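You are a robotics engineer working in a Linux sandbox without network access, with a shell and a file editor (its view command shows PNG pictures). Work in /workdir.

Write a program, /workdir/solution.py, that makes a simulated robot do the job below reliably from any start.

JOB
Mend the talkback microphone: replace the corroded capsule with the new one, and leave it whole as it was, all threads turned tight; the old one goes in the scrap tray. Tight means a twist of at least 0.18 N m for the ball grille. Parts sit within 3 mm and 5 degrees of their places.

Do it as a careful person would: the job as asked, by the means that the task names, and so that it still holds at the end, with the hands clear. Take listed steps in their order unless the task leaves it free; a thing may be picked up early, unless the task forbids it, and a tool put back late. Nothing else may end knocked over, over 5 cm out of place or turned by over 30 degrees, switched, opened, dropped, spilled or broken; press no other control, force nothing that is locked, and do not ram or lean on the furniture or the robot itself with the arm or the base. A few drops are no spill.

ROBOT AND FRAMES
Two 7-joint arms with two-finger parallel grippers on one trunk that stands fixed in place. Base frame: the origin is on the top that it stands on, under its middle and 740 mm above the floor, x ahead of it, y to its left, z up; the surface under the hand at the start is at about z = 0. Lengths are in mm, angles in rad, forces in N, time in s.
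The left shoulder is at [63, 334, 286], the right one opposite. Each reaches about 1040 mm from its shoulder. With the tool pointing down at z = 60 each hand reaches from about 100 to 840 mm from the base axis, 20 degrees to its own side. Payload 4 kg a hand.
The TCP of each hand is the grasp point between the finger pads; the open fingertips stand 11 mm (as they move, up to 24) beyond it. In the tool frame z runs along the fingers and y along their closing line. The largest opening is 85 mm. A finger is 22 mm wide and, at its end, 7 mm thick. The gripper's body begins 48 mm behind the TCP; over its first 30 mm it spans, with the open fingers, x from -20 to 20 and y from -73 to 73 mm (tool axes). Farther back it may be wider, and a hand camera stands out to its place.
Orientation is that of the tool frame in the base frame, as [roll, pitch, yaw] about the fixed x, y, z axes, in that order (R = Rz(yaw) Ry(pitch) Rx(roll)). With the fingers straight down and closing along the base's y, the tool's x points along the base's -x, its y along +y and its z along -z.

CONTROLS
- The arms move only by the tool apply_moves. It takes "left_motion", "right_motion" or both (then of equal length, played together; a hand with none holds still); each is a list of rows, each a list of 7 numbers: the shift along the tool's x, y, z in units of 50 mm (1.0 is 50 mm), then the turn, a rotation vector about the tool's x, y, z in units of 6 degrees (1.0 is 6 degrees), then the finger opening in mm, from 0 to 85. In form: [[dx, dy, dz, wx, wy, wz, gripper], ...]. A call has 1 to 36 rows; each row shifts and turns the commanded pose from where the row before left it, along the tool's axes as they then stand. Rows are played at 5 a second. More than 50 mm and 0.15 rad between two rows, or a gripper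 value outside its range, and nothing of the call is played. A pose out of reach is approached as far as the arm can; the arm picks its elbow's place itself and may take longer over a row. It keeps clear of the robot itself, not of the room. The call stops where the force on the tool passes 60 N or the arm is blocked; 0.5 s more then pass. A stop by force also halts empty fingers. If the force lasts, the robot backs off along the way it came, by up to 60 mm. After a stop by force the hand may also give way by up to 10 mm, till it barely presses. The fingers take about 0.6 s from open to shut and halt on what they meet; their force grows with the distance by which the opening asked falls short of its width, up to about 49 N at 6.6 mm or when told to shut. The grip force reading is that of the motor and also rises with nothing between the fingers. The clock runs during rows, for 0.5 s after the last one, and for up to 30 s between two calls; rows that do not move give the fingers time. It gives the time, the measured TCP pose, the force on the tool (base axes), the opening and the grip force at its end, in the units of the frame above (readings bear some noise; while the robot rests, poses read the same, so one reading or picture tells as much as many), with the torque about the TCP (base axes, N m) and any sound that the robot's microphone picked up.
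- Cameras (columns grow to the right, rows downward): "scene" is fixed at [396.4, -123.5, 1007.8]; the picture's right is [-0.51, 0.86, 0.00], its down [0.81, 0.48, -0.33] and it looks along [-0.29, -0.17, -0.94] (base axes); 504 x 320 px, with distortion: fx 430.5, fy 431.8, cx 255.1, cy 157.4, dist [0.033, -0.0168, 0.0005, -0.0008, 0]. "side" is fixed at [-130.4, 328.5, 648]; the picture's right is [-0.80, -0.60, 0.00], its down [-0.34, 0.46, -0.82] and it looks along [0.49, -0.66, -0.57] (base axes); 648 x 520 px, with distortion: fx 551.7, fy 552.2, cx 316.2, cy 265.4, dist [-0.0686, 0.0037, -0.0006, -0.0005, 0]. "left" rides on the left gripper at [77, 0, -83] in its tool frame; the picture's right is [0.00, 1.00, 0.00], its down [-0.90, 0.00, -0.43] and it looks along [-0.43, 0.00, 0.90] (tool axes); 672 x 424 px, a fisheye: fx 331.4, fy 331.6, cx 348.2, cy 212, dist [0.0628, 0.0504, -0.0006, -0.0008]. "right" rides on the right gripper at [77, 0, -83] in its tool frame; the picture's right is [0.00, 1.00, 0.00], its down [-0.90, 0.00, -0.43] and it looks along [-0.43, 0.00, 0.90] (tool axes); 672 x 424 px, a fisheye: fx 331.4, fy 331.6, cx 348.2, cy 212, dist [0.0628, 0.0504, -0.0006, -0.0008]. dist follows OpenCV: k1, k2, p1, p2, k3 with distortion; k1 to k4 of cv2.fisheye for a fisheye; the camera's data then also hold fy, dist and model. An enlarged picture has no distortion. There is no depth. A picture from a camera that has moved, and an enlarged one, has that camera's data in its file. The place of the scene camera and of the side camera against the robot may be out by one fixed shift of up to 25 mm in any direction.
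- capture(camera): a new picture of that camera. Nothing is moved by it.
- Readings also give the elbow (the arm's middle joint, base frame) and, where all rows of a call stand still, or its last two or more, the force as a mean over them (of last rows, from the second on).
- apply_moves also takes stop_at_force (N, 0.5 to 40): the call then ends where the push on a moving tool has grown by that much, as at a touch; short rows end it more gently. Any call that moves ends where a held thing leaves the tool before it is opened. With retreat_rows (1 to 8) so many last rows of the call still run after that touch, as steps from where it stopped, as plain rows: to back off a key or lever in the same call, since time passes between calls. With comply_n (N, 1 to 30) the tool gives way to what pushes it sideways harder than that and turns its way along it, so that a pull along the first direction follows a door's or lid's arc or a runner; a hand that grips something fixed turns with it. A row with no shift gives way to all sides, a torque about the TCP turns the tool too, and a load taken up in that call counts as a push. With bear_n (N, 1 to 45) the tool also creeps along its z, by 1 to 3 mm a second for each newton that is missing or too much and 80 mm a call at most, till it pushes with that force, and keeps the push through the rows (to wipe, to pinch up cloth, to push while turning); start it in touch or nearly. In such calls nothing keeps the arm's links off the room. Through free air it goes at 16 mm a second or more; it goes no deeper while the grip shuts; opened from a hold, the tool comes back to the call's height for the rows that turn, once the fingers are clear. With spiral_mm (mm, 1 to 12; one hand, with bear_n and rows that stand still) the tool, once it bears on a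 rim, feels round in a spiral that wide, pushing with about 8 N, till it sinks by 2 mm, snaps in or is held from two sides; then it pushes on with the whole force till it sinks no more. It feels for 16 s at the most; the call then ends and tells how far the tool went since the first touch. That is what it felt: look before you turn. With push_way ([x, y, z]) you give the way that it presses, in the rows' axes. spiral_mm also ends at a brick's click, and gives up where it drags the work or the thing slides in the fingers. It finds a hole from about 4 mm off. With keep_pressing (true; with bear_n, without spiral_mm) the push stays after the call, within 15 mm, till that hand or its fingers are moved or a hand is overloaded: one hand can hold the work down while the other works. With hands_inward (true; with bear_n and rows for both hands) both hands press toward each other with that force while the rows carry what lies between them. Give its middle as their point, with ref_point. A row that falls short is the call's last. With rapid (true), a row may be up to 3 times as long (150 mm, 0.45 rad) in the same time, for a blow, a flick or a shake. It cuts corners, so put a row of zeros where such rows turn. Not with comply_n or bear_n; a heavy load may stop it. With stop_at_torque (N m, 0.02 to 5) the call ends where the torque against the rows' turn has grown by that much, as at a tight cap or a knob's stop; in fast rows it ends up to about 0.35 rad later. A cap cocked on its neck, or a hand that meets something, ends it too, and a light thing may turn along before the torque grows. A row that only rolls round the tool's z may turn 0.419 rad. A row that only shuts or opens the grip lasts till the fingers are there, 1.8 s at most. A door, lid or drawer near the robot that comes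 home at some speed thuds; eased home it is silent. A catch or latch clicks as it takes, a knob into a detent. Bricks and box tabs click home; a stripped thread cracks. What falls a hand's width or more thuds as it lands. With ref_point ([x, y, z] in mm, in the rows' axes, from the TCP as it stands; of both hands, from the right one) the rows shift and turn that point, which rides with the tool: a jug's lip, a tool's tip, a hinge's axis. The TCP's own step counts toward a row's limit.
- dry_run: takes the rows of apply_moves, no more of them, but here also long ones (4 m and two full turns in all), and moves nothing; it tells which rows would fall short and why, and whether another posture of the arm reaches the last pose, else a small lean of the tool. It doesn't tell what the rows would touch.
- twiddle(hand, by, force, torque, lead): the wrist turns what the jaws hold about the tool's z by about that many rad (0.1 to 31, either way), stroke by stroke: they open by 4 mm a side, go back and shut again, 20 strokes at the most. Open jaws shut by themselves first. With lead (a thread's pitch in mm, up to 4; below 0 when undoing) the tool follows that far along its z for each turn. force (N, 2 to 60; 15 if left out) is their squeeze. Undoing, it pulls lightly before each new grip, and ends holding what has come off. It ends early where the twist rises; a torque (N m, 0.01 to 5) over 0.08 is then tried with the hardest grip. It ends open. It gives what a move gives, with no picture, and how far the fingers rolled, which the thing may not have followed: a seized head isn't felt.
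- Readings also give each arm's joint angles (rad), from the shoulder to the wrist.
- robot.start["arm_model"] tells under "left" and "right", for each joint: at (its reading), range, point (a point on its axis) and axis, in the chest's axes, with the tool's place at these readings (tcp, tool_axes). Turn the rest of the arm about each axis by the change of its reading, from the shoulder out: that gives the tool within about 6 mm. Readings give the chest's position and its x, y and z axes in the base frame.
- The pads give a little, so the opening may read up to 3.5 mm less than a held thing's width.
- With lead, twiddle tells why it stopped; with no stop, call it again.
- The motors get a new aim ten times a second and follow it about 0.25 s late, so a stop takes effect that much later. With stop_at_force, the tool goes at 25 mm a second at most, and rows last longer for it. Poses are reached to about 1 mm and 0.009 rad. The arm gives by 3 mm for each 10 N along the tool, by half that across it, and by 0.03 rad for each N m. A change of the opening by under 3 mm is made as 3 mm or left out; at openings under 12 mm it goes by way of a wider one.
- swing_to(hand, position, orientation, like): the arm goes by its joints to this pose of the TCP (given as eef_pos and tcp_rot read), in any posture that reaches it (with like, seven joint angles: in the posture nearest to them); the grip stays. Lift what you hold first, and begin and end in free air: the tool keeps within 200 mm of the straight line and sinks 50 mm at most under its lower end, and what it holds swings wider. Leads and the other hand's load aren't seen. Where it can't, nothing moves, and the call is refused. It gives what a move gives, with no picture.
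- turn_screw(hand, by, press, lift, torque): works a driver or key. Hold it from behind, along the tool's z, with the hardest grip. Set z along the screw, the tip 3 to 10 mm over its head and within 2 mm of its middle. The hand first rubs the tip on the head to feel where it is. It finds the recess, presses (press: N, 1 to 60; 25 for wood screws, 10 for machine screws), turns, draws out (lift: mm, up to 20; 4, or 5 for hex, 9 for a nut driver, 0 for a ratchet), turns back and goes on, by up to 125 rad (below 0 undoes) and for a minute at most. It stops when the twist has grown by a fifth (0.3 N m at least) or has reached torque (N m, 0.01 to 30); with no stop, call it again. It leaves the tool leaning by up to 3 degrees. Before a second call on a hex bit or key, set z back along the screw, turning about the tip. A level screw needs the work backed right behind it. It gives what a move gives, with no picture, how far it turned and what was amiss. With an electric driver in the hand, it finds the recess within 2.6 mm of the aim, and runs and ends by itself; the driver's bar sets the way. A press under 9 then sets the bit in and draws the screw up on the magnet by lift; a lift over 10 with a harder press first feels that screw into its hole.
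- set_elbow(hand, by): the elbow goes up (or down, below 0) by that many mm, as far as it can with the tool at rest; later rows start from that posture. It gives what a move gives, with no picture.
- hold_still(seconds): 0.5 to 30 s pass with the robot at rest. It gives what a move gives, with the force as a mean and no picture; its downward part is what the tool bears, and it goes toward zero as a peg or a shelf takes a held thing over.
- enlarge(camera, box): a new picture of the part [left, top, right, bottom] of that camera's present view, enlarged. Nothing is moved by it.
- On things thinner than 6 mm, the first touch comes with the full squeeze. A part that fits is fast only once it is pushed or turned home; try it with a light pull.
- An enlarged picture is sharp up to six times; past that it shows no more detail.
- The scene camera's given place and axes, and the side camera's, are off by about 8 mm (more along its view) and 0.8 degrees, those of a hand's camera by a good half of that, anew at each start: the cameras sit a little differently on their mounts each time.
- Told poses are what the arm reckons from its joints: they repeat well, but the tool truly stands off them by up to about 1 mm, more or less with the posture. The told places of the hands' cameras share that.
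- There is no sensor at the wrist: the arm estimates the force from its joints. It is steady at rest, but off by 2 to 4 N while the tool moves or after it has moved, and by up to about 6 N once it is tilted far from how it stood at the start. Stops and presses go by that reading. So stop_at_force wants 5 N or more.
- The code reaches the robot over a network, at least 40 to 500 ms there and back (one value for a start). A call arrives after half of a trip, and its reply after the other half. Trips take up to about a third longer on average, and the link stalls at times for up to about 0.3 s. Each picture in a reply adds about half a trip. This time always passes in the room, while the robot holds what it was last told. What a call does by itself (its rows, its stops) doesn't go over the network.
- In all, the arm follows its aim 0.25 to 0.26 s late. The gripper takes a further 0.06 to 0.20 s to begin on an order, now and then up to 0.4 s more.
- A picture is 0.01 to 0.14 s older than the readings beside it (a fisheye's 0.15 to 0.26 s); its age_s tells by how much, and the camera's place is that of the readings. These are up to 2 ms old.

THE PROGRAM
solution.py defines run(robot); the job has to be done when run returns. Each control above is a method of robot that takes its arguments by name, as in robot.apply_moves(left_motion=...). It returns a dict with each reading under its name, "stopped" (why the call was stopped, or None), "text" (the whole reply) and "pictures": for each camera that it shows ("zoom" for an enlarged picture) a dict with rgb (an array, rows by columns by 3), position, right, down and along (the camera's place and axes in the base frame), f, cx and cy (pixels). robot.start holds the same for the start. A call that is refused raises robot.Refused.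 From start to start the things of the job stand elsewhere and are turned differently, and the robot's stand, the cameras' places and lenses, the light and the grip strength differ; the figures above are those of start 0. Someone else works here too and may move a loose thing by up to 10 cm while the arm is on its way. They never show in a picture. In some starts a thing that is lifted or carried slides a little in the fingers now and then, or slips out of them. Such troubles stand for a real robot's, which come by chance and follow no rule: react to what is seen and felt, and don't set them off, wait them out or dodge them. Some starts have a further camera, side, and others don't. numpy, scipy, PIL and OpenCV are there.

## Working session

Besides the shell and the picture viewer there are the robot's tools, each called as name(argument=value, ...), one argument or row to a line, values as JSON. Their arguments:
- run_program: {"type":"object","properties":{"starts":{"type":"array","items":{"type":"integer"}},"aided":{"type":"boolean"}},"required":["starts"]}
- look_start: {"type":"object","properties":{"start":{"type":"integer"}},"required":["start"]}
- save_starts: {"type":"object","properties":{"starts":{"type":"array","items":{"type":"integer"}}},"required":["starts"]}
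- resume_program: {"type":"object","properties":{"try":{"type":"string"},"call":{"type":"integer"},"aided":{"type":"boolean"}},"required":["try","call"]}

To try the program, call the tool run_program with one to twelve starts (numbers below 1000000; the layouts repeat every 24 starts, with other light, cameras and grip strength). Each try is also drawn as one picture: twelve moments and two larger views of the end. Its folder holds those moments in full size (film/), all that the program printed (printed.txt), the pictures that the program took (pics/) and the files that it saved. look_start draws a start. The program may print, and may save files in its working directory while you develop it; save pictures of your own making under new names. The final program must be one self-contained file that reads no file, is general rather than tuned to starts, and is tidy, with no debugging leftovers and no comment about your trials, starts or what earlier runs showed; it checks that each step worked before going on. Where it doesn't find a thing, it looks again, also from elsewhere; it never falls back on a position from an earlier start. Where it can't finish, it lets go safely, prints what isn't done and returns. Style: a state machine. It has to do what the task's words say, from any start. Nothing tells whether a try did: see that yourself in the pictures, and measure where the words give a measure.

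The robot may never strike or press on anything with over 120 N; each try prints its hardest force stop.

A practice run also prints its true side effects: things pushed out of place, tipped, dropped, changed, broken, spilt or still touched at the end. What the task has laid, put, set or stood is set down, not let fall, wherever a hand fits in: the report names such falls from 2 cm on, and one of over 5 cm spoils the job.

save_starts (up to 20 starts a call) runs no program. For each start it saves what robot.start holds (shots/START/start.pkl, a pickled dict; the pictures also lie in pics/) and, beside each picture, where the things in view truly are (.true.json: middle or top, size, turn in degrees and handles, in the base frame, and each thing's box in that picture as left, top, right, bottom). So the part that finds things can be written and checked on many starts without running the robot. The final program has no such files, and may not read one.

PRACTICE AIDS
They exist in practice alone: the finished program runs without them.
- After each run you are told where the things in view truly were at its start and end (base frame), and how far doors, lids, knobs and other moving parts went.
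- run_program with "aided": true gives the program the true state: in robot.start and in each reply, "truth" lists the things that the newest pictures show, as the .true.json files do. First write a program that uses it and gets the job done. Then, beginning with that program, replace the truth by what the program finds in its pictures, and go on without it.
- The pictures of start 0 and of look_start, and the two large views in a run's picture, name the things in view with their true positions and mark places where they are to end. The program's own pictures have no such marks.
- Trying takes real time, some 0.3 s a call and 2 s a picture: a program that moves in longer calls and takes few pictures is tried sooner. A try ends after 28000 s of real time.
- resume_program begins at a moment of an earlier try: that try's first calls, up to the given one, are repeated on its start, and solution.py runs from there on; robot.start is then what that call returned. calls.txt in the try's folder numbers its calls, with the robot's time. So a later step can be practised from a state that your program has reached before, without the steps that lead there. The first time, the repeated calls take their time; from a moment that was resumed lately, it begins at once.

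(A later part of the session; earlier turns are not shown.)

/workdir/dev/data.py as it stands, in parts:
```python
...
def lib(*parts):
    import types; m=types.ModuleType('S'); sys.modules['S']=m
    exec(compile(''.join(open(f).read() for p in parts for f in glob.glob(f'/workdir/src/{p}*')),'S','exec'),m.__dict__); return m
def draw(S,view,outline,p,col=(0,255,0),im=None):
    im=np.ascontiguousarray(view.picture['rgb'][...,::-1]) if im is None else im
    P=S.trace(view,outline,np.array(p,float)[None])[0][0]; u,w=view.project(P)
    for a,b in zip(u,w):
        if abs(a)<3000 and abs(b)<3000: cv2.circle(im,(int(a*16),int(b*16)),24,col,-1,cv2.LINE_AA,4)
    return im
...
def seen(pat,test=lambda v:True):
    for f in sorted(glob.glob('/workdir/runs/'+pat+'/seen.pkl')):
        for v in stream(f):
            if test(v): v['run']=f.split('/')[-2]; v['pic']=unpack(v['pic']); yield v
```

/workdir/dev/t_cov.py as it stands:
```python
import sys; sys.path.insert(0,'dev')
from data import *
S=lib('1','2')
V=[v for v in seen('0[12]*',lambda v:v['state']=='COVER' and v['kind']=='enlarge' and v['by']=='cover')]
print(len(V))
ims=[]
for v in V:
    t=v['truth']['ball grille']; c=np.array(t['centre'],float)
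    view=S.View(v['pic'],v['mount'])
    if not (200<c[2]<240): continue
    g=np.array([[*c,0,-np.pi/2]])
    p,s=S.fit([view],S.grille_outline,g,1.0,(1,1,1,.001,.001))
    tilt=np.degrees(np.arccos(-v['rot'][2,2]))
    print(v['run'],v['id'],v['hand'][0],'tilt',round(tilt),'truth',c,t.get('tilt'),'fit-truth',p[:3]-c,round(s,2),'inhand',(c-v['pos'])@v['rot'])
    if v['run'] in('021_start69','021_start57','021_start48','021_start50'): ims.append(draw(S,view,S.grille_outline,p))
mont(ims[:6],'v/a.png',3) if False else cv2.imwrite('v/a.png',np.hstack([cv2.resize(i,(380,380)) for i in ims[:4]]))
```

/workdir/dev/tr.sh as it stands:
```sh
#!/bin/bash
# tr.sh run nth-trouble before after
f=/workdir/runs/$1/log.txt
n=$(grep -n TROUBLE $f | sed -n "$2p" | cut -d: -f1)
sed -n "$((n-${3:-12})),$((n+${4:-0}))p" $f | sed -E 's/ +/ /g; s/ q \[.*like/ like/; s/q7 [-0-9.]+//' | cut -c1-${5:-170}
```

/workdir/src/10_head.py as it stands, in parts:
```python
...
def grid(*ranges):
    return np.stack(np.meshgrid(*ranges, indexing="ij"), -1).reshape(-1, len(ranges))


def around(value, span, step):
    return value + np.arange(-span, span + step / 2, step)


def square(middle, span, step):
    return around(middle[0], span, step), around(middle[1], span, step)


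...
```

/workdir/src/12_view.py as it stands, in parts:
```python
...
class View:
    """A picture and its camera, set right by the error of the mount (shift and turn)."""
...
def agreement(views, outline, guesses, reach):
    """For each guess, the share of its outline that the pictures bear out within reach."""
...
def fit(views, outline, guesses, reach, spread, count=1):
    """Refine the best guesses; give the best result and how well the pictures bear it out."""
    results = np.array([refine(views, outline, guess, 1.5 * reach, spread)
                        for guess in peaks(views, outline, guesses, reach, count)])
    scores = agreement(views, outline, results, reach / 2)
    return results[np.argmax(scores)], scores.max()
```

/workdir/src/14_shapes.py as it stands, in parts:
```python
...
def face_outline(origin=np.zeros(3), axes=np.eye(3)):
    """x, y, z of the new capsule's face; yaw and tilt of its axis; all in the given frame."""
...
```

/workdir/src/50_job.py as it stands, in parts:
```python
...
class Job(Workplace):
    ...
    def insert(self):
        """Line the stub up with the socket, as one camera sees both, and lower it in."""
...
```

```bash
cd /workdir; sed -i "s/for f in glob.glob(f'\/workdir\/src\/{p}\*')/for f in sorted(glob.glob(f'\/workdir\/src\/{p}*'))/" dev/data.py; python dev/t_cov.py
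```

```text
36
018_start5 73 l tilt 30 truth [255. 251. 225.] 0 fit-truth [ 0.26  0.62 -1.26] 0.24 inhand [-0.93  0.32  6.39]
018_start5 74 l tilt 30 truth [255. 251. 225.] 0 fit-truth [-0.06  0.64  0.25] 0.67 inhand [-0.96  0.42  6.38]
020_start54 59 r tilt 1 truth [206. 200. 225.] 0 fit-truth [0. 0. 0.] 0.0 inhand [0.56 0.18 6.89]
020_start54 60 r tilt 1 truth [206. 200. 225.] 0 fit-truth [-0.61 -0.29 -0.87] 0.37 inhand [0.7  0.14 6.79]
020_start57 177 l tilt 30 truth [258. 250. 225.] 0 fit-truth [-0.4   0.88 -0.28] 0.17 inhand [-0.7   0.01  7.11]
020_start57 178 l tilt 30 truth [258. 250. 225.] 0 fit-truth [-0.52  0.37  0.71] 0.59 inhand [-0.7   0.01  7.11]
020_start62 133 l tilt 30 truth [255. 249. 223.] 0 fit-truth [-0.6   0.17 -0.1 ] 0.23 inhand [-1.51  0.09  6.87]
020_start62 134 l tilt 30 truth [255. 249. 223.] 0 fit-truth [-1.01  0.07  1.41] 0.73 inhand [-1.51  0.09  6.87]
020_start66 61 l tilt 30 truth [256. 250. 224.] 0 fit-truth [ 0.21 -0.48  0.74] 0.14 inhand [-0.13  0.64  7.47]
020_start66 62 l tilt 30 truth [256. 250. 224.] 0 fit-truth [ 0.03 -0.32  0.99] 0.87 inhand [-0.13  0.65  7.47]
021_start48 71 r tilt 20 truth [ 255. -250.  217.] 0 fit-truth [-0.21  1.52 -0.25] 0.05 inhand [-2.55 -0.46 12.91]
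021_start48 72 r tilt 20 truth [ 255. -250.  217.] 0 fit-truth [-0.29  0.8  -0.33] 0.66 inhand [-2.55 -0.46 12.91]
021_start50 59 l tilt 0 truth [249. 250. 224.] 0 fit-truth [0. 0. 0.] 0.0 inhand [1.17 0.29 7.21]
021_start50 60 l tilt 0 truth [249. 250. 224.] 0 fit-truth [0.52 1.74 0.46] 0.57 inhand [1.17 0.29 7.21]
021_start52 71 r tilt 0 truth [255. 251. 223.] 0 fit-truth [0. 0. 0.] 0.0 inhand [-0.14  0.11  7.4 ]
021_start52 72 r tilt 0 truth [255. 251. 223.] 0 fit-truth [-0.88 -0.18 -0.28] 0.65 inhand [-0.14  0.11  7.3 ]
021_start57 59 l tilt 1 truth [255. 250. 225.] 1 fit-truth [0. 0. 0.] 0.0 inhand [2.96 0.02 5.53]
021_start57 60 l tilt 1 truth [255. 250. 225.] 1 fit-truth [-0.62  0.46 -0.06] 0.56 inhand [2.96 0.02 5.53]
021_start57 61 l tilt 1 truth [257. 252. 225.] 1 fit-truth [0. 0. 0.] 0.0 inhand [ 2.88 -0.27  5.73]
021_start57 62 l tilt 1 truth [257. 252. 225.] 1 fit-truth [-0.69  0.45  0.49] 0.51 inhand [ 2.88 -0.27  5.73]
021_start59 59 l tilt 20 truth [255. 251. 225.] 0 fit-truth [ 0.15 -0.24 -0.8 ] 0.13 inhand [-1.11  0.5   6.08]
021_start59 60 l tilt 20 truth [255. 251. 225.] 0 fit-truth [-0.32  0.29 -1.6 ] 0.66 inhand [-1.11  0.5   6.08]
021_start62 59 l tilt 20 truth [255. 250. 224.] 0 fit-truth [-0.24 -0.15 -0.98] -0.01 inhand [-0.6   0.37  6.38]
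021_start62 60 l tilt 20 truth [255. 250. 224.] 0 fit-truth [-1.31  0.04 -0.07] 0.66 inhand [-0.6   0.37  6.38]
021_start69 73 l tilt 30 truth [257. 250. 224.] 0 fit-truth [ 0.15  0.89 -0.24] 0.29 inhand [-1.6   0.08  5.77]
021_start69 74 l tilt 30 truth [257. 250. 224.] 0 fit-truth [-0.15  0.9  -0.25] 0.83 inhand [-1.6   0.08  5.77]
021_start69 75 l tilt 30 truth [259. 251. 218.] 0 fit-truth [-0.43  0.32 -0.95] 0.34 inhand [-1.82  0.15  5.76]
021_start69 76 l tilt 30 truth [259. 251. 218.] 0 fit-truth [-0.75  0.51 -0.26] 0.89 inhand [-1.9   0.13  5.71]
021_start69 89 l tilt 30 truth [255. 251. 224.] 0 fit-truth [0. 0. 0.] 0.0 inhand [ 0.14 -0.99  6.73]
021_start69 90 l tilt 30 truth [255. 251. 224.] 0 fit-truth [ 0.3  -0.63  0.62] 0.52 inhand [ 0.14 -0.99  6.73]
021_start70 80 l tilt 30 truth [257. 249. 225.] 0 fit-truth [-1.43 -0.14  0.19] 0.23 inhand [-0.97 -0.21  6.03]
021_start70 81 l tilt 30 truth [257. 249. 225.] 0 fit-truth [-1.8  -0.38 -0.58] 0.67 inhand [-0.97 -0.22  6.03]
021_start73 102 r tilt 10 truth [252. 250. 224.] 0 fit-truth [0. 0. 0.] 0.0 inhand [0.7  0.57 6.58]
021_start73 103 r tilt 10 truth [252. 250. 224.] 0 fit-truth [ 1.82 -0.12 -0.59] 0.76 inhand [0.71 0.57 6.68]
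021_start75 59 r tilt 0 truth [255. 150. 224.] 0 fit-truth [0. 0. 0.] 0.0 inhand [-0.38 -0.79  6.  ]
021_start75 60 r tilt 0 truth [255. 150. 224.] 0 fit-truth [ 1.41  0.24 -0.9 ] 0.72 inhand [-0.38 -0.79  6.  ]
```

```bash
cd /workdir; cat > dev/t_cov.py <<'P'
import sys; sys.path.insert(0,'dev')
from data import *
S=lib('1','2')
V=[v for v in seen('0[12]*',lambda v:v['state']=='COVER' and v['kind']=='enlarge' and v['by']=='cover')][1::2]
ims=[]
rng=np.random.default_rng(0)
for v in V:
    t=v['truth']['ball grille']; c=np.array(t['centre'],float)
    view=S.View(v['pic'],v['mount']); R=v['rot']
    out=[]
    for reach,step in((1.0,.5),(.6,.5),(.4,.33)):
        h=(c-v['pos'])@R*[1,0,1]+rng.uniform(-2,2,3)*[1,0,1]
        P=v['pos']+S.grid(S.around(h[0],8,step),[-.7,0,.7],S.around(h[2],9,step))@R.T
        g=np.column_stack([P,0*P[:,0],0*P[:,0]-np.pi/2])
        p,s=S.fit([view],S.grille_outline,g,reach,(1,1,1,.001,.001))
        sc=S.agreement([view],S.grille_outline,g,reach); far=np.linalg.norm(P-c,axis=1)>3.5
        out.append(f"{np.round(p[:3]-c,1)} {s:.2f} ({sc.max():.2f}/{sc[far].max():.2f})")
    print(v['run'][1:],*out,sep=' | ')
    if v['run'] in('021_start69','021_start57','021_start50'): ims.append(draw(S,view,S.grille_outline,p))
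cv2.imwrite('v/a.png',np.hstack([cv2.resize(i,(420,420)) for i in [ims[0],ims[1],ims[3]]]))
P
python dev/t_cov.py
```

```text
18_start5 | [-0.1  0.6  0.3] 0.67 (0.71/0.53) | [-0.1  0.6  0.4] 0.69 (0.66/0.42) | [-0.1  0.6  0.4] 0.65 (0.62/0.43)
20_start54 | [-0.3 -0.2 -0.6] 0.37 (0.85/0.71) | [-1.2 -0.7 -1.4] 0.78 (0.73/0.56) | [-1.2 -0.7 -1.4] 0.80 (0.80/0.46)
20_start57 | [-0.5  0.4  0.8] 0.59 (0.76/0.67) | [-0.6  0.4  0.8] 0.63 (0.70/0.57) | [-0.5  0.4  0.8] 0.62 (0.68/0.45)
20_start62 | [-1.   0.1  1.5] 0.75 (0.78/0.78) | [-1.   0.   1.6] 0.78 (0.73/0.58) | [-1.   0.   1.6] 0.69 (0.75/0.51)
20_start66 | [ 0.  -0.3  1. ] 0.87 (0.88/0.79) | [ 0.  -0.3  1.1] 0.86 (0.85/0.56) | [ 0.1 -0.3  1.1] 0.82 (0.83/0.56)
21_start48 | [-0.3  0.6 -0. ] 0.71 (0.76/0.70) | [-0.3  0.7 -0.1] 0.75 (0.71/0.66) | [-0.3  0.7 -0.1] 0.72 (0.74/0.56)
21_start50 | [0.5 1.8 0.5] 0.56 (0.67/0.53) | [0.5 1.7 0.5] 0.63 (0.65/0.58) | [0.5 1.7 0.5] 0.60 (0.65/0.62)
21_start52 | [-1.6 -1.5 -1.2] 0.48 (0.79/0.70) | [-0.8 -0.1 -0.2] 0.69 (0.75/0.63) | [-0.9 -0.1 -0.2] 0.65 (0.70/0.70)
21_start57 | [-0.7  0.4  0. ] 0.59 (0.68/0.52) | [-0.6  0.4 -0. ] 0.63 (0.63/0.40) | [-0.6  0.5 -0.1] 0.63 (0.65/0.44)
21_start57 | [-0.7  0.4  0.6] 0.56 (0.64/0.61) | [-0.7  0.4  0.6] 0.61 (0.58/0.47) | [-0.7  0.4  0.6] 0.61 (0.63/0.43)
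21_start59 | [-0.5  0.3 -1.3] 0.71 (0.85/0.69) | [-0.4  0.4 -1.5] 0.66 (0.71/0.54) | [-0.4  0.4 -1.5] 0.62 (0.70/0.50)
21_start62 | [-1.7  0.   0.4] 0.65 (0.75/0.73) | [-1.6  0.1  0.3] 0.65 (0.67/0.60) | [-1.3  0.1 -0.1] 0.72 (0.63/0.52)
21_start69 | [-0.2  0.9 -0.2] 0.83 (0.78/0.57) | [-0.2  0.9 -0.2] 0.84 (0.83/0.49) | [-0.2  0.9 -0.2] 0.80 (0.80/0.53)
21_start69 | [-0.7  0.5 -0.3] 0.89 (0.83/0.68) | [-0.7  0.5 -0.2] 0.89 (0.92/0.49) | [-0.8  0.5 -0.2] 0.84 (0.94/0.42)
21_start69 | [ 0.3 -0.8  0.6] 0.52 (0.65/0.52) | [ 0.3 -0.8  0.6] 0.50 (0.56/0.45) | [ 0.2 -0.8  0.6] 0.47 (0.54/0.46)
21_start70 | [-1.8 -0.4 -0.5] 0.67 (0.77/0.63) | [-1.8 -0.4 -0.6] 0.67 (0.69/0.48) | [-1.8 -0.3 -0.4] 0.60 (0.69/0.45)
21_start73 | [ 2.6  0.3 -1. ] 0.67 (0.80/0.79) | [ 1.8 -0.2 -0.5] 0.68 (0.75/0.69) | [ 1.8 -0.2 -0.6] 0.63 (0.73/0.62)
21_start75 | [ 2.1 -0.4 -1.4] 0.49 (0.79/0.71) | [ 1.5  0.3 -1. ] 0.70 (0.78/0.59) | [ 1.4  0.3 -1. ] 0.67 (0.80/0.59)
```

View /workdir/v/a.png

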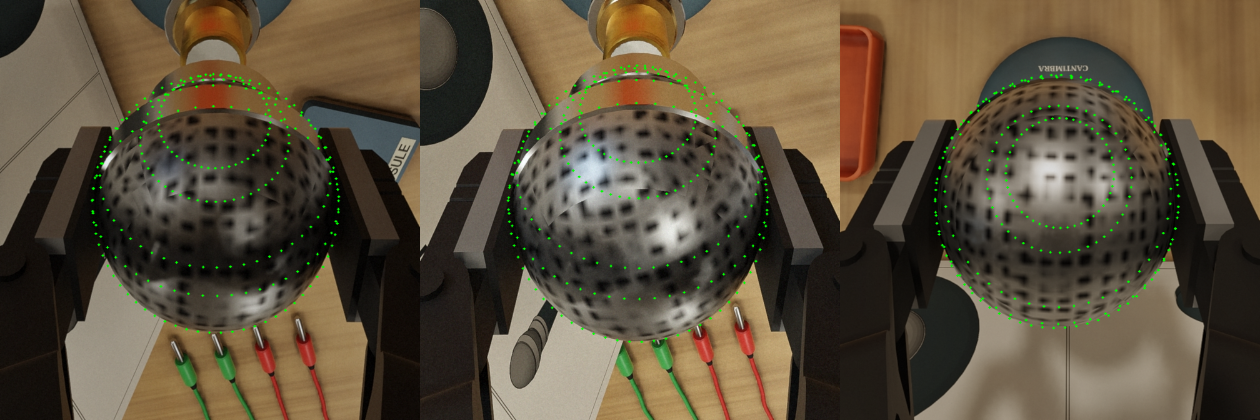

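```bash
cd /workdir; cat > dev/t_ins.py <<'P'
import sys; sys.path.insert(0,'dev')
from data import *
S=lib('1','2')
V=[v for v in seen(sys.argv[1],lambda v:v['state']=='INSERT' and v['kind']=='enlarge' and v['by']=='insert')][0::2]
ims=[]
rng=np.random.default_rng(0)
for v in V:
    t=v['truth']['new capsule']; c=np.array(t['centre'],float)+[0,0,16.5]
    view=S.View(v['pic'],v['mount']); R=v['rot']; ax=-R[2]
    h=(c-v['pos'])@R
    o=S.face_outline(v['pos'],R); out=[]
    for reach,step in((.35,.5),(.25,.33)):
        g=S.grid(S.around(h[0]+2,12,step),S.around(0,1,step),S.around(h[2]-2,12,step),[0],[np.arctan2(ax[2],ax[0])])
        p,s=S.fit([view],o,g,reach,[5,1,5,.001,.001])
        sc=S.agreement([view],o,g,reach); far=np.linalg.norm(g[:,:3]-h,axis=1)>3.5
        out.append(f"{np.round(p[:3]-h,1)} {s:.2f} ({sc.max():.2f}/{sc[far].max():.2f})")
    print(v['run'][1:],v['id'],round(np.degrees(np.arccos(-R[2,2]))),t.get('tilt'),h.round(1),*out,sep=' | ')
    if v['run'] in sys.argv[2:]: ims.append(draw(S,view,o,p))
if ims: cv2.imwrite('v/a.png',np.hstack([cv2.resize(i,(420,420)) for i in ims[:3]]))
P
python dev/t_ins.py '0[12]*' 021_start73; dev/tr.sh 021_start73 2 22 2 170
```

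```text
18_start5 | 59 | 80 | 0 | [ 8.2  0.4 14.9] | [ 1.3 -0.2 -1.1] 0.97 (0.98/0.87) | [ 1.3 -0.2 -1.1] 0.95 (0.97/0.90)
20_start54 | 45 | 90 | 0 | [ 8.  -0.3 17.5] | [ 0.5  0.5 -0.4] 0.81 (0.85/0.77) | [ 0.5  0.5 -0.5] 0.76 (0.83/0.67)
20_start57 | 58 | 60 | 0 | [ 8.5 -0.1 13.2] | [ 0.9 -0.  -1.2] 0.84 (0.86/0.73) | [ 0.9 -0.  -1.2] 0.83 (0.86/0.68)
20_start57 | 60 | 60 | 0 | [ 8.5  0.3 13.6] | [ 1.1 -0.5 -1.3] 0.84 (0.86/0.71) | [ 1.1 -0.5 -1.3] 0.83 (0.86/0.66)
20_start57 | 74 | 60 | 0 | [ 4.3 -0.2 17.2] | [ 0.2  0.6 -1.4] 0.81 (0.84/0.66) | [ 0.2  0.6 -1.4] 0.80 (0.83/0.62)
20_start57 | 76 | 60 | 0 | [ 3.2  0.3 17.1] | [ 0.8  0.1 -1.2] 0.81 (0.82/0.63) | [ 0.8  0.1 -1.2] 0.80 (0.84/0.66)
20_start57 | 163 | 80 | 1 | [ 8.9  0.1 13.4] | [ 0.7  0.  -1.8] 0.99 (0.99/0.93) | [ 0.6 -0.  -1.8] 0.97 (0.99/0.87)
20_start62 | 119 | 70 | 0 | [10.1 -0.  14.3] | [ 1.8  0.7 -1.5] 0.94 (0.95/0.94) | [ 1.8  0.7 -1.5] 0.93 (0.95/0.92)
20_start66 | 47 | 90 | 0 | [ 9.4  0.3 14.5] | [ 1.4 -0.8  0. ] 0.87 (0.90/0.86) | [ 1.4 -0.8  0. ] 0.85 (0.87/0.80)
21_start48 | 57 | 70 | 0 | [10.6 -0.6 15.4] | [-0.1  1.   0.3] 0.96 (0.97/0.96) | [-0.1  1.   0.2] 0.95 (0.97/0.82)
21_start50 | 45 | 90 | 0 | [10.8 -0.  18.3] | [-0.2  0.1 -0.4] 0.82 (0.89/0.84) | [-0.2  0.1 -0.4] 0.78 (0.84/0.74)
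21_start52 | 57 | 89 | 0 | [ 8.5  0.1 13.6] | [ 1.3 -0.7  1.8] 0.91 (0.93/0.92) | [ 1.3 -0.7  1.7] 0.89 (0.92/0.90)
21_start57 | 45 | 60 | 0 | [ 9.1 -0.1 14.1] | [ 0.4  0.6 -0.8] 0.83 (0.86/0.71) | [ 0.4  0.6 -0.8] 0.83 (0.85/0.56)
21_start59 | 45 | 80 | 0 | [10.1 -0.1 17.7] | [0.9 1.2 0.1] 0.88 (0.92/0.89) | [0.9 1.2 0.1] 0.87 (0.91/0.75)
21_start62 | 45 | 70 | 0 | [ 9.1 -0.6 14.4] | [ 1.4  1.5 -0. ] 0.91 (0.92/0.80) | [ 1.4  1.5 -0. ] 0.90 (0.92/0.78)
21_start69 | 59 | 60 | 0 | [ 7.5  0.8 13.6] | [ 0.9 -0.8 -0.7] 0.88 (0.90/0.80) | [ 0.9 -0.8 -0.7] 0.87 (0.90/0.65)
21_start70 | 66 | 90 | 0 | [ 7.   0.1 17.3] | [0.9 0.9 1.2] 0.87 (0.90/0.88) | [0.9 0.9 1.1] 0.85 (0.88/0.86)
21_start73 | 51 | 90 | 1 | [ 8.2  0.4 13.8] | [ 1.   0.3 -0.4] 0.67 (0.75/0.75) | [ 1.   0.3 -0.3] 0.61 (0.71/0.70)
21_start73 | 53 | 90 | 1 | [ 9.1  0.2 13. ] | [0.3 0.3 0.5] 0.68 (0.77/0.74) | [0.3 0.3 0.5] 0.63 (0.73/0.70)
21_start75 | 45 | 90 | 1 | [ 9.1 -0.6 16.9] | [0.7 1.  0.8] 0.59 (0.68/0.68) | [0.7 1.  0.8] 0.54 (0.65/0.59)
 469.1 #296 truth new capsule [318.0, 431.0, 92.0] 160.0 90
 469.1 #296 STATE INSERT mic [253.07 250.54 0. ]
 469.1 #296 go insert 96 [('l', 3.7), ('l', 3.8), ('l', 3.9)]
 473.1 #297 l swing -> [230.7 319.7 171.8] F [-0.4 -1.5 -1.3] Tz -0.19 w 22.1 like 0.01 
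 473.1 #297 truth new capsule [229.0, 309.0, 161.0] 103.0 23
 474.0 #298 l swing -> [236.6 318.8 178.8] F [ 1.1 -0.2 -1.3] Tz -0.19 w 22.1 like 0.02 
 474.0 #298 truth new capsule [234.0, 308.0, 168.0] 104.0 21
 475.4 #299 l swing -> [257. 264.3 197.1] F [ 0.5 0.1 -2.6] Tz 0.12 w 22.1 like 0.02 
 475.4 #299 truth new capsule [253.0, 252.0, 189.0] 88.0 1
 476.2 #300 l rows1 [ 0.35 0.24 -0.09] 0.00 g0 -> [256.9 264.2 197.3] F [ 0.6 0.4 -2.1] Tz 0.09 w 22.1  
 476.2 #300 truth new capsule [253.0, 251.0, 189.0] 89.0 1
 477.3 #302 fit insert face_outline [51] [13.22 0.21 7.88 -0. -3.13] score 0.53 cpu 0.3
 478.8 #304 fit insert socket_outline [52] [251.31 249.96 136. ] score 1.00 cpu 0.0
 481.0 #305 l rows7 [-33.53 1.43 7.26] 0.00 g0 -> [253.7 258.1 164.1] F [ 0.7 0.1 -0.5] Tz -0.06 w 22.1  
 481.0 #305 truth new capsule [250.0, 245.0, 156.0] 89.0 1
 481.7 #306 l rows1 [-4.38 -0.04 0.74] 0.00 g0 -> [252.6 256.8 160.1] F [0.8 0.5 1.3] Tz -0.06 w 22.1  
 481.7 #306 truth new capsule [249.0, 244.0, 153.0] 89.0 1
 482.5 #307 l rows1 [-0.37 -0.76 -0.78] 0.00 g0 -> [252.9 257.4 160.3] F [-0.2 1.4 2.3] Tz -0.15 w 22.1  
 482.5 #307 truth new capsule [250.0, 245.0, 153.0] 88.0 1
 483.3 #308 l rows1 [-0.57 -0.63 -0.12] 0.00 g0 -> [254.5 257.5 160.3] F [-0.8 1.6 2.1] Tz -0.11 w 22.1  
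 483.3 #308 truth new capsule [251.0, 245.0, 153.0] 88.0 1
 484.4 #309 l rows14 [-16. -0.04 -0.13] 0.00 g0 -> [254.5 257.6 160.3] F [ 0.7 1. -0.3] Tz -0.08 w 22.1  stopped in row 3 (left hand): the force on the tool changed by as
 484.4 #309 TROUBLE the part met something above its seat
 484.4 #309 STATE RECOVER mic [253.07 250.54 0. ]
 489.2 #311 l rows3 [37.24 -0.38 -6.74] 0.00 g0 -> [256.8 264.9 197.7] F [ 0.9 -0.1 -1.8] Tz -0.16 w 22.1  
```

View /workdir/v/a.png

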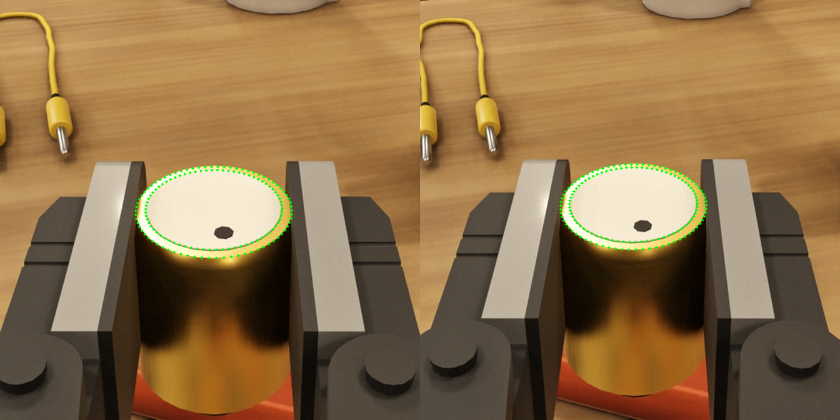

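```bash
cd /workdir; cat > dev/t_ins.py <<'P'
import sys; sys.path.insert(0,'dev')
from data import *
S=lib('1','2')
V=[v for v in seen(sys.argv[1],lambda v:v['state']=='INSERT' and v['kind']=='enlarge' and v['by']=='insert')][0::2]
rng=np.random.default_rng(0); E={1:[],5:[]}
for v in V:
    t=v['truth']['new capsule']; c=np.array(t['centre'],float)+[0,0,16.5]
    view=S.View(v['pic'],v['mount']); R=v['rot']; ax=-R[2]
    h=(c-v['pos'])@R
    o=S.face_outline(v['pos'],R)
    for k in range(6):
        d=rng.uniform(-4,4,2)
        g=S.grid(S.around(h[0]+d[0],12,.5),S.around(0,1,.5),S.around(h[2]+d[1],12,.5),[0],[np.arctan2(ax[2],ax[0])])
        for n in E:
            p,s=S.fit([view],o,g,.35,[5,1,5,.001,.001],n); e=np.linalg.norm(p[:3]-h); E[n].append(e)
            if e>3: print(v['run'],v['id'],n,(p[:3]-h).round(1),round(s,2))
print({n:(np.max(e).round(1),np.mean(e).round(2)) for n,e in E.items()})
V=[v for v in seen(sys.argv[1],lambda v:v['state']=='COVER' and v['kind']=='enlarge' and v['by']=='cover')][1::2]
E={1:[],3:[]}
for v in V:
    c=np.array(v['truth']['ball grille']['centre'],float); view=S.View(v['pic'],v['mount'])
    for k in range(4):
        m=c+rng.uniform(-2.5,2.5,3)+[0,0,5*(k%2)]
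        g=S.grid(*S.square(m,4,.67),S.around(m[2]-4,8,.67),[0],[-np.pi/2])
        for n in E:
            p,s=S.fit([view],S.grille_outline,g,.6,(2,2,2,.001,.001),n); e=np.linalg.norm(p[:3]-c); E[n].append(e)
            if e>2.5: print(v['run'],v['id'],n,(p[:3]-c).round(1),round(s,2))
print({n:(np.max(e).round(1),np.mean(e).round(2)) for n,e in E.items()})
P
time python dev/t_ins.py '0[12]*'; dev/tr.sh 021_start73 1 32 1 150 | grep -v truth
```

```text
021_start73 51 1 [ 4.9 -0.1 -5.8] 0.53
021_start75 45 1 [ 4.1  0.5 -4.8] 0.36
021_start75 45 1 [ 4.   0.5 -4.8] 0.36
{1: (np.float64(7.6), np.float64(1.61)), 5: (np.float64(2.5), np.float64(1.47))}
021_start50 60 3 [ 1.   3.6 -0.7] 0.72
021_start50 60 3 [ 1.   3.7 -0.7] 0.72
021_start50 60 3 [ 1.   3.7 -0.7] 0.72
021_start50 60 3 [ 1.   3.7 -0.7] 0.72
021_start52 72 3 [-1.9 -2.  -1.6] 0.77
021_start52 72 3 [-1.9 -2.  -1.6] 0.77
021_start52 72 3 [-1.9 -2.  -1.6] 0.77
021_start52 72 3 [-1.9 -2.  -1.6] 0.77
021_start57 62 3 [-0.3  2.5 -0.7] 0.63
021_start57 62 3 [-0.3  2.5 -0.6] 0.63
021_start57 62 3 [-0.3  2.5 -0.6] 0.63
021_start57 62 3 [-0.3  2.5 -0.6] 0.63
021_start73 103 3 [ 3.9  1.  -1.6] 0.74
021_start73 103 3 [ 3.9  1.  -1.6] 0.74
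021_start75 60 3 [ 3.  -1.3 -2.2] 0.74
021_start75 60 3 [ 3.  -1.3 -2.2] 0.74
021_start75 60 3 [ 3.  -1.3 -2.2] 0.74
021_start75 60 3 [ 3.  -1.3 -2.2] 0.74
{1: (np.float64(2.0), np.float64(1.25)), 3: (np.float64(4.4), np.float64(1.81))}
 263.1 #167 r rows12 [-0.02 -0.02 10. ] 0.00 g0 -> [253.7 250.8 163.4] F [-2.33 -3.43 -6.54] Tz -0.1 w 22.7  
 263.1 #167 go hold_base_down 202 [('l', 4.3), ('l', 4.3), ('l', 4.4)]
 264.6 #168 l rows2 [0. 0. 0.] 0.00 g70 -> [130.3 680.2 429.8] F [ 0.35 0.01 -0.65] Tz 0.12 w 70.4  
 268.3 #169 l swing -> [246. 606.7 177. ] F [-0.9 0. -1.2] Tz 0.25 w 70.4 like 0.02 
 271.9 #170 l swing -> [276.8 378.4 65.8] F [ 0.9 0.7 -0.2] Tz 0.08 w 70.4 like 0.02 
 273.1 #171 l swing -> [277. 334.8 62.6] F [0.4 1.5 0.2] Tz -0.01 w 70.4 like 0.02 
 276.9 #172 l rows16 [-0.31 0.62 79.73] -0.00 g70 -> [256.9 263.2 35.9] F [1.5 1.7 3.5] Tz -0.18 w 70.4  
 278.2 #173 l rows14 [-15.04 -0.02 5.47] 0.00 g70 -> [256.7 263. 35.9] F [1.4 0. 1.3] Tz -0.11 w 70.4  stopped in row 4 (left hand): the force on the 
 279.4 #174 l rows3 [ 0.94 0. -0.34] 0.00 g70 -> [256.4 262.9 36.8] F [ 1.18 -0.36 -0.29] Tz -0.13 w 70.4  
 280.5 #175 l rows3 [-0.94 -0. 0.34] 0.00 g70 -> [256.8 263. 35.9] F [ 1.16 -0.57 -0.1 ] Tz -0.07 w 70.4  
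 281.7 #176 l rows3 [-0.94 -0. 0.34] 0.00 g70 -> [256.8 263. 35.8] F [ 1.44 -0.42 2.42] Tz -0.08 w 70.4  
 282.9 #177 l rows3 [-0.94 -0. 0.34] 0.00 g70 -> [256.8 263. 35.8] F [1.8 0.01 5.16] Tz -0.07 w 70.4  
 284.1 #178 l rows3 [-0.94 -0. 0.34] 0.00 g70 -> [256.7 263. 35.7] F [2.07 0.3 7.67] Tz -0.05 w 70.4  
 285.2 #179 l rows3 [-0.94 -0. 0.34] 0.00 g70 -> [256.7 263. 35.7] F [ 2.37 0.65 10.19] Tz -0.03 w 70.7  
 286.4 #180 l rows3 [-0.94 -0. 0.33] 0.00 g70 -> [256.6 263. 35.6] F [ 2.72 1. 12.65] Tz -0.01 w 70.7  
 287.7 #181 l rows3 [-0.94 -0. 0.33] 0.00 g70 -> [256.6 263. 35.6] F [ 2.69 1.08 12.95] Tz 0.0 w 70.7  
 288.9 #182 l rows3 [-0.94 -0. 0.33] 0.00 g70 -> [256.8 262.9 35.6] F [ 1.83 1.68 15.33] Tz -0.06 w 70.7  
 290.0 #183 l rows3 [-0.94 -0. 0.33] 0.00 g70 -> [256.6 262.9 35.5] F [ 3.49 1.86 18.14] Tz -0.04 w 71.0  
 291.7 #184 l rows3 [-0.94 -0. 0.33] 0.00 g70 -> [255.9 262.2 35.2] F [ 3.42 4.02 21.78] Tz -0.06 w 72.0  
 292.9 #185 l rows3 [-0.95 0. 0.32] 0.00 g70 -> [255.7 263.2 36.2] F [ 1.1 -1.3 1.9] Tz -0.02 w 68.5  stopped in row 2 (left hand): the held thing lef
 294.1 #186 l rows3 [-0.95 0. 0.32] 0.00 g70 -> [255.7 262.7 35.7] F [2.01 0.28 4.18] Tz -0.08 w 70.4  
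 295.3 #187 l rows3 [-0.95 0. 0.32] 0.00 g70 -> [255.7 262.7 35.7] F [2.43 0.74 6.68] Tz -0.04 w 70.4  
 296.5 #188 l rows3 [-0.95 0. 0.31] 0.00 g70 -> [255.8 262.7 35.3] F [2.82 1.14 9.18] Tz -0.05 w 70.7  
 297.6 #189 l rows3 [-0.95 0. 0.31] 0.00 g70 -> [255.7 262.7 35.3] F [ 3.22 1.59 11.6 ] Tz -0.03 w 70.7  
 298.8 #190 l rows3 [-0.95 0. 0.31] 0.00 g70 -> [255.6 262.6 35.2] F [ 3.63 2.02 14.03] Tz -0.01 w 71.0  
 300.0 #191 l rows3 [-0.95 0. 0.31] 0.00 g70 -> [255.6 262.7 35.1] F [ 4.78 0.15 16.28] Tz 0.01 w 71.0  
 301.1 #192 l rows3 [-0.95 0. 0.31] 0.00 g70 -> [255.5 262.7 35.1] F [ 5.09 0.51 18.79] Tz 0.04 w 71.0  
 302.8 #193 l rows3 [-0.95 0. 0.3 ] 0.00 g70 -> [255.9 263.1 35.5] F [ 5.05 2.42 21.65] Tz -0.04 w 68.8  
 304.0 #194 l rows3 [-0.95 0. 0.31] 0.00 g70 -> [255.9 263.1 35.4] F [ 4.95 3.51 24.08] Tz -0.03 w 68.8  
 304.0 #194 TROUBLE the base gives way
 304.0 #194 STATE RECOVER mic [253.96 251.42 0. ]
real	2m5.901s
user	2m7.683s
sys	0m4.734s
```

```bash
cd /workdir; awk '$2=="#115"{p=1} $2=="#162"{exit} p' runs/021_start70/log.txt | grep -v "capsule\|fit \| go " | cut -c9-140 | awk '!/#1(2[6-9]|3.|4[0-9]|5[0-3]) .*(rows|swing)/' 
```

```text
#115   r rows18 [0. 0. 0.] 5.16 g66 -> [254.9 249.2 164. ] F [ 0.  -0.7 -0.7] Tz -0.03 w 66.5 q7 -1.625  
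#116   r rows1 [-0.16 -0.1  -0.9 ] 0.00 g66 -> [254.8 249.6 164.5] F [ 0.1 -1.  -0.9] Tz 0.02 w 66.5 q7 -1.625  
#117   r rows1 [ 0.19  0.11 -0.4 ] 0.00 g66 -> [254.8 249.6 164.5] F [ 0.  -1.1 -0.9] Tz 0.03 w 66.5 q7 -1.625  
#118   r rows1 [ 0.19  0.11 -0.4 ] 0.00 g66 -> [254.9 248.8 165.7] F [-0.2 -0.6 -1. ] Tz -0.05 w 66.5 q7 -1.623  
#119   r rows2 [0. 0. 0.] 0.00 g0 -> [255.6 249.3 166. ] F [0.91 0.25 0.21] Tz -0.08 w 51.6 q7 -1.625  
#120   r rows1 [0. 0. 0.] 0.00 g0 -> [255.6 249.3 166. ] F [1.78 0.39 1.25] Tz -0.1 w 51.6 q7 -1.625  
#121   r rows3 [ 0.    0.   -0.13] -0.80 g0 -> [255.7 249.7 166.2] F [2.3 2.  1.1] Tz -0.12 w 51.6 q7 -1.073  
#121       truth ball grille [255.0, 250.0, 159.0] 130.0 0
#122   r rows1 [0. 0. 0.] 0.00 g0 -> [255.7 249.7 166.2] F [2.28 1.79 1.14] Tz -0.12 w 51.6 q7 -1.073  
#123   r rows15 [ 0.   0.  -0.7] -4.40 g0 -> [254.8 248.9 166.6] F [-0.8 -0.5  3.7] Tz 0.01 w 51.6 q7 2.595  
#123       truth ball grille [255.0, 250.0, 159.0] 23.0 0
#124   r rows7 [ 0.01  0.02 -5.  ] 0.00 g0 -> [255.1 248.9 169.9] F [-0.71 -1.53 -0.16] Tz -0.07 w 51.6 q7 2.599  
#124       truth ball grille [255.0, 249.0, 163.0] 23.0 0
#125   r rows5 [ -0.18   0.33 -65.1 ] 0.00 g0 -> [253.8 248.8 235.5] F [-0.4 -0.3  0. ] Tz -0.12 w 37.2 q7 2.669 stopped in row 5 (r
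#125       truth ball grille [255.0, 250.0, 159.0] 28.0 0
#125 TROUBLE the right hand has lost its load
#125 STATE RECOVER mic [254.86 249.16   0.  ]
#128 STATE INSPECT mic [254.86 249.16   0.  ]
#146 STATE UNSCREW mic [254.99 249.57   0.  ]
#154   r rows1 [ 0.26  0.26 -0.41] 0.00 g85 -> [255.3 250.  165.7] F [ 0.2 -0.8  0. ] Tz 0.09 w 85.2 q7 -2.456  
#155   r rows2 [0. 0. 0.] 0.00 g0 -> [255.2 249.2 166.1] F [-0.11 -1.2   0.65] Tz 0.05 w 52.1 q7 -2.454  
#156   r rows6 [0.02 0.   6.  ] 0.00 g0 -> [255.2 249.2 166.1] F [-1.2 -3.1  9.2] Tz 0.03 w 52.1 q7 -2.454  
#157   r rows3 [ 0.    0.   -0.13] -0.80 g0 -> [256.1 249.8 160.7] F [0.  0.  2.1] Tz -0.48 w 50.9 q7 -1.878  
#157       truth ball grille [256.0, 250.0, 159.0] 48.0 0
#157       truth talkback microphone [256.0, 250.0, 68.0] -72.0 0
#158   r rows6 [ 0.02  0.   -6.  ] 0.00 g0 -> [255.1 249.7 161.8] F [ 2.   0.2 -1.4] Tz 0.01 w 50.9 q7 -1.868  
#158       truth ball grille [255.0, 250.0, 160.0] 48.0 0
#158       truth talkback microphone [255.0, 250.0, 68.0] -71.0 0
#159   r rows15 [ 0.   0.  -0.7] -4.40 g0 -> [255.8 249.2 165.6] F [ 0.9 -1.4  1.7] Tz 0.01 w 50.9 q7 1.775  
#159       truth ball grille [256.0, 249.0, 164.0] -59.0 1
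#160   r rows7 [-0.02 -0.   -5.  ] 0.00 g0 -> [254.6 249.4 170.3] F [ 1.37 -0.63  0.14] Tz -0.06 w 50.9 q7 1.778  
#160       truth ball grille [255.0, 250.0, 169.0] -59.0 1
#161   r rows5 [ -0.43  -0.35 -64.7 ] 0.00 g0 -> [255.  249.2 235.5] F [ 1.1 -0.3 -0.6] Tz -0.18 w 50.9 q7 1.838  
#161       truth ball grille [255.0, 249.0, 234.0] -59.0 1
#161 STATE PUT_ASIDE mic [254.99 249.57   0.  ]
```

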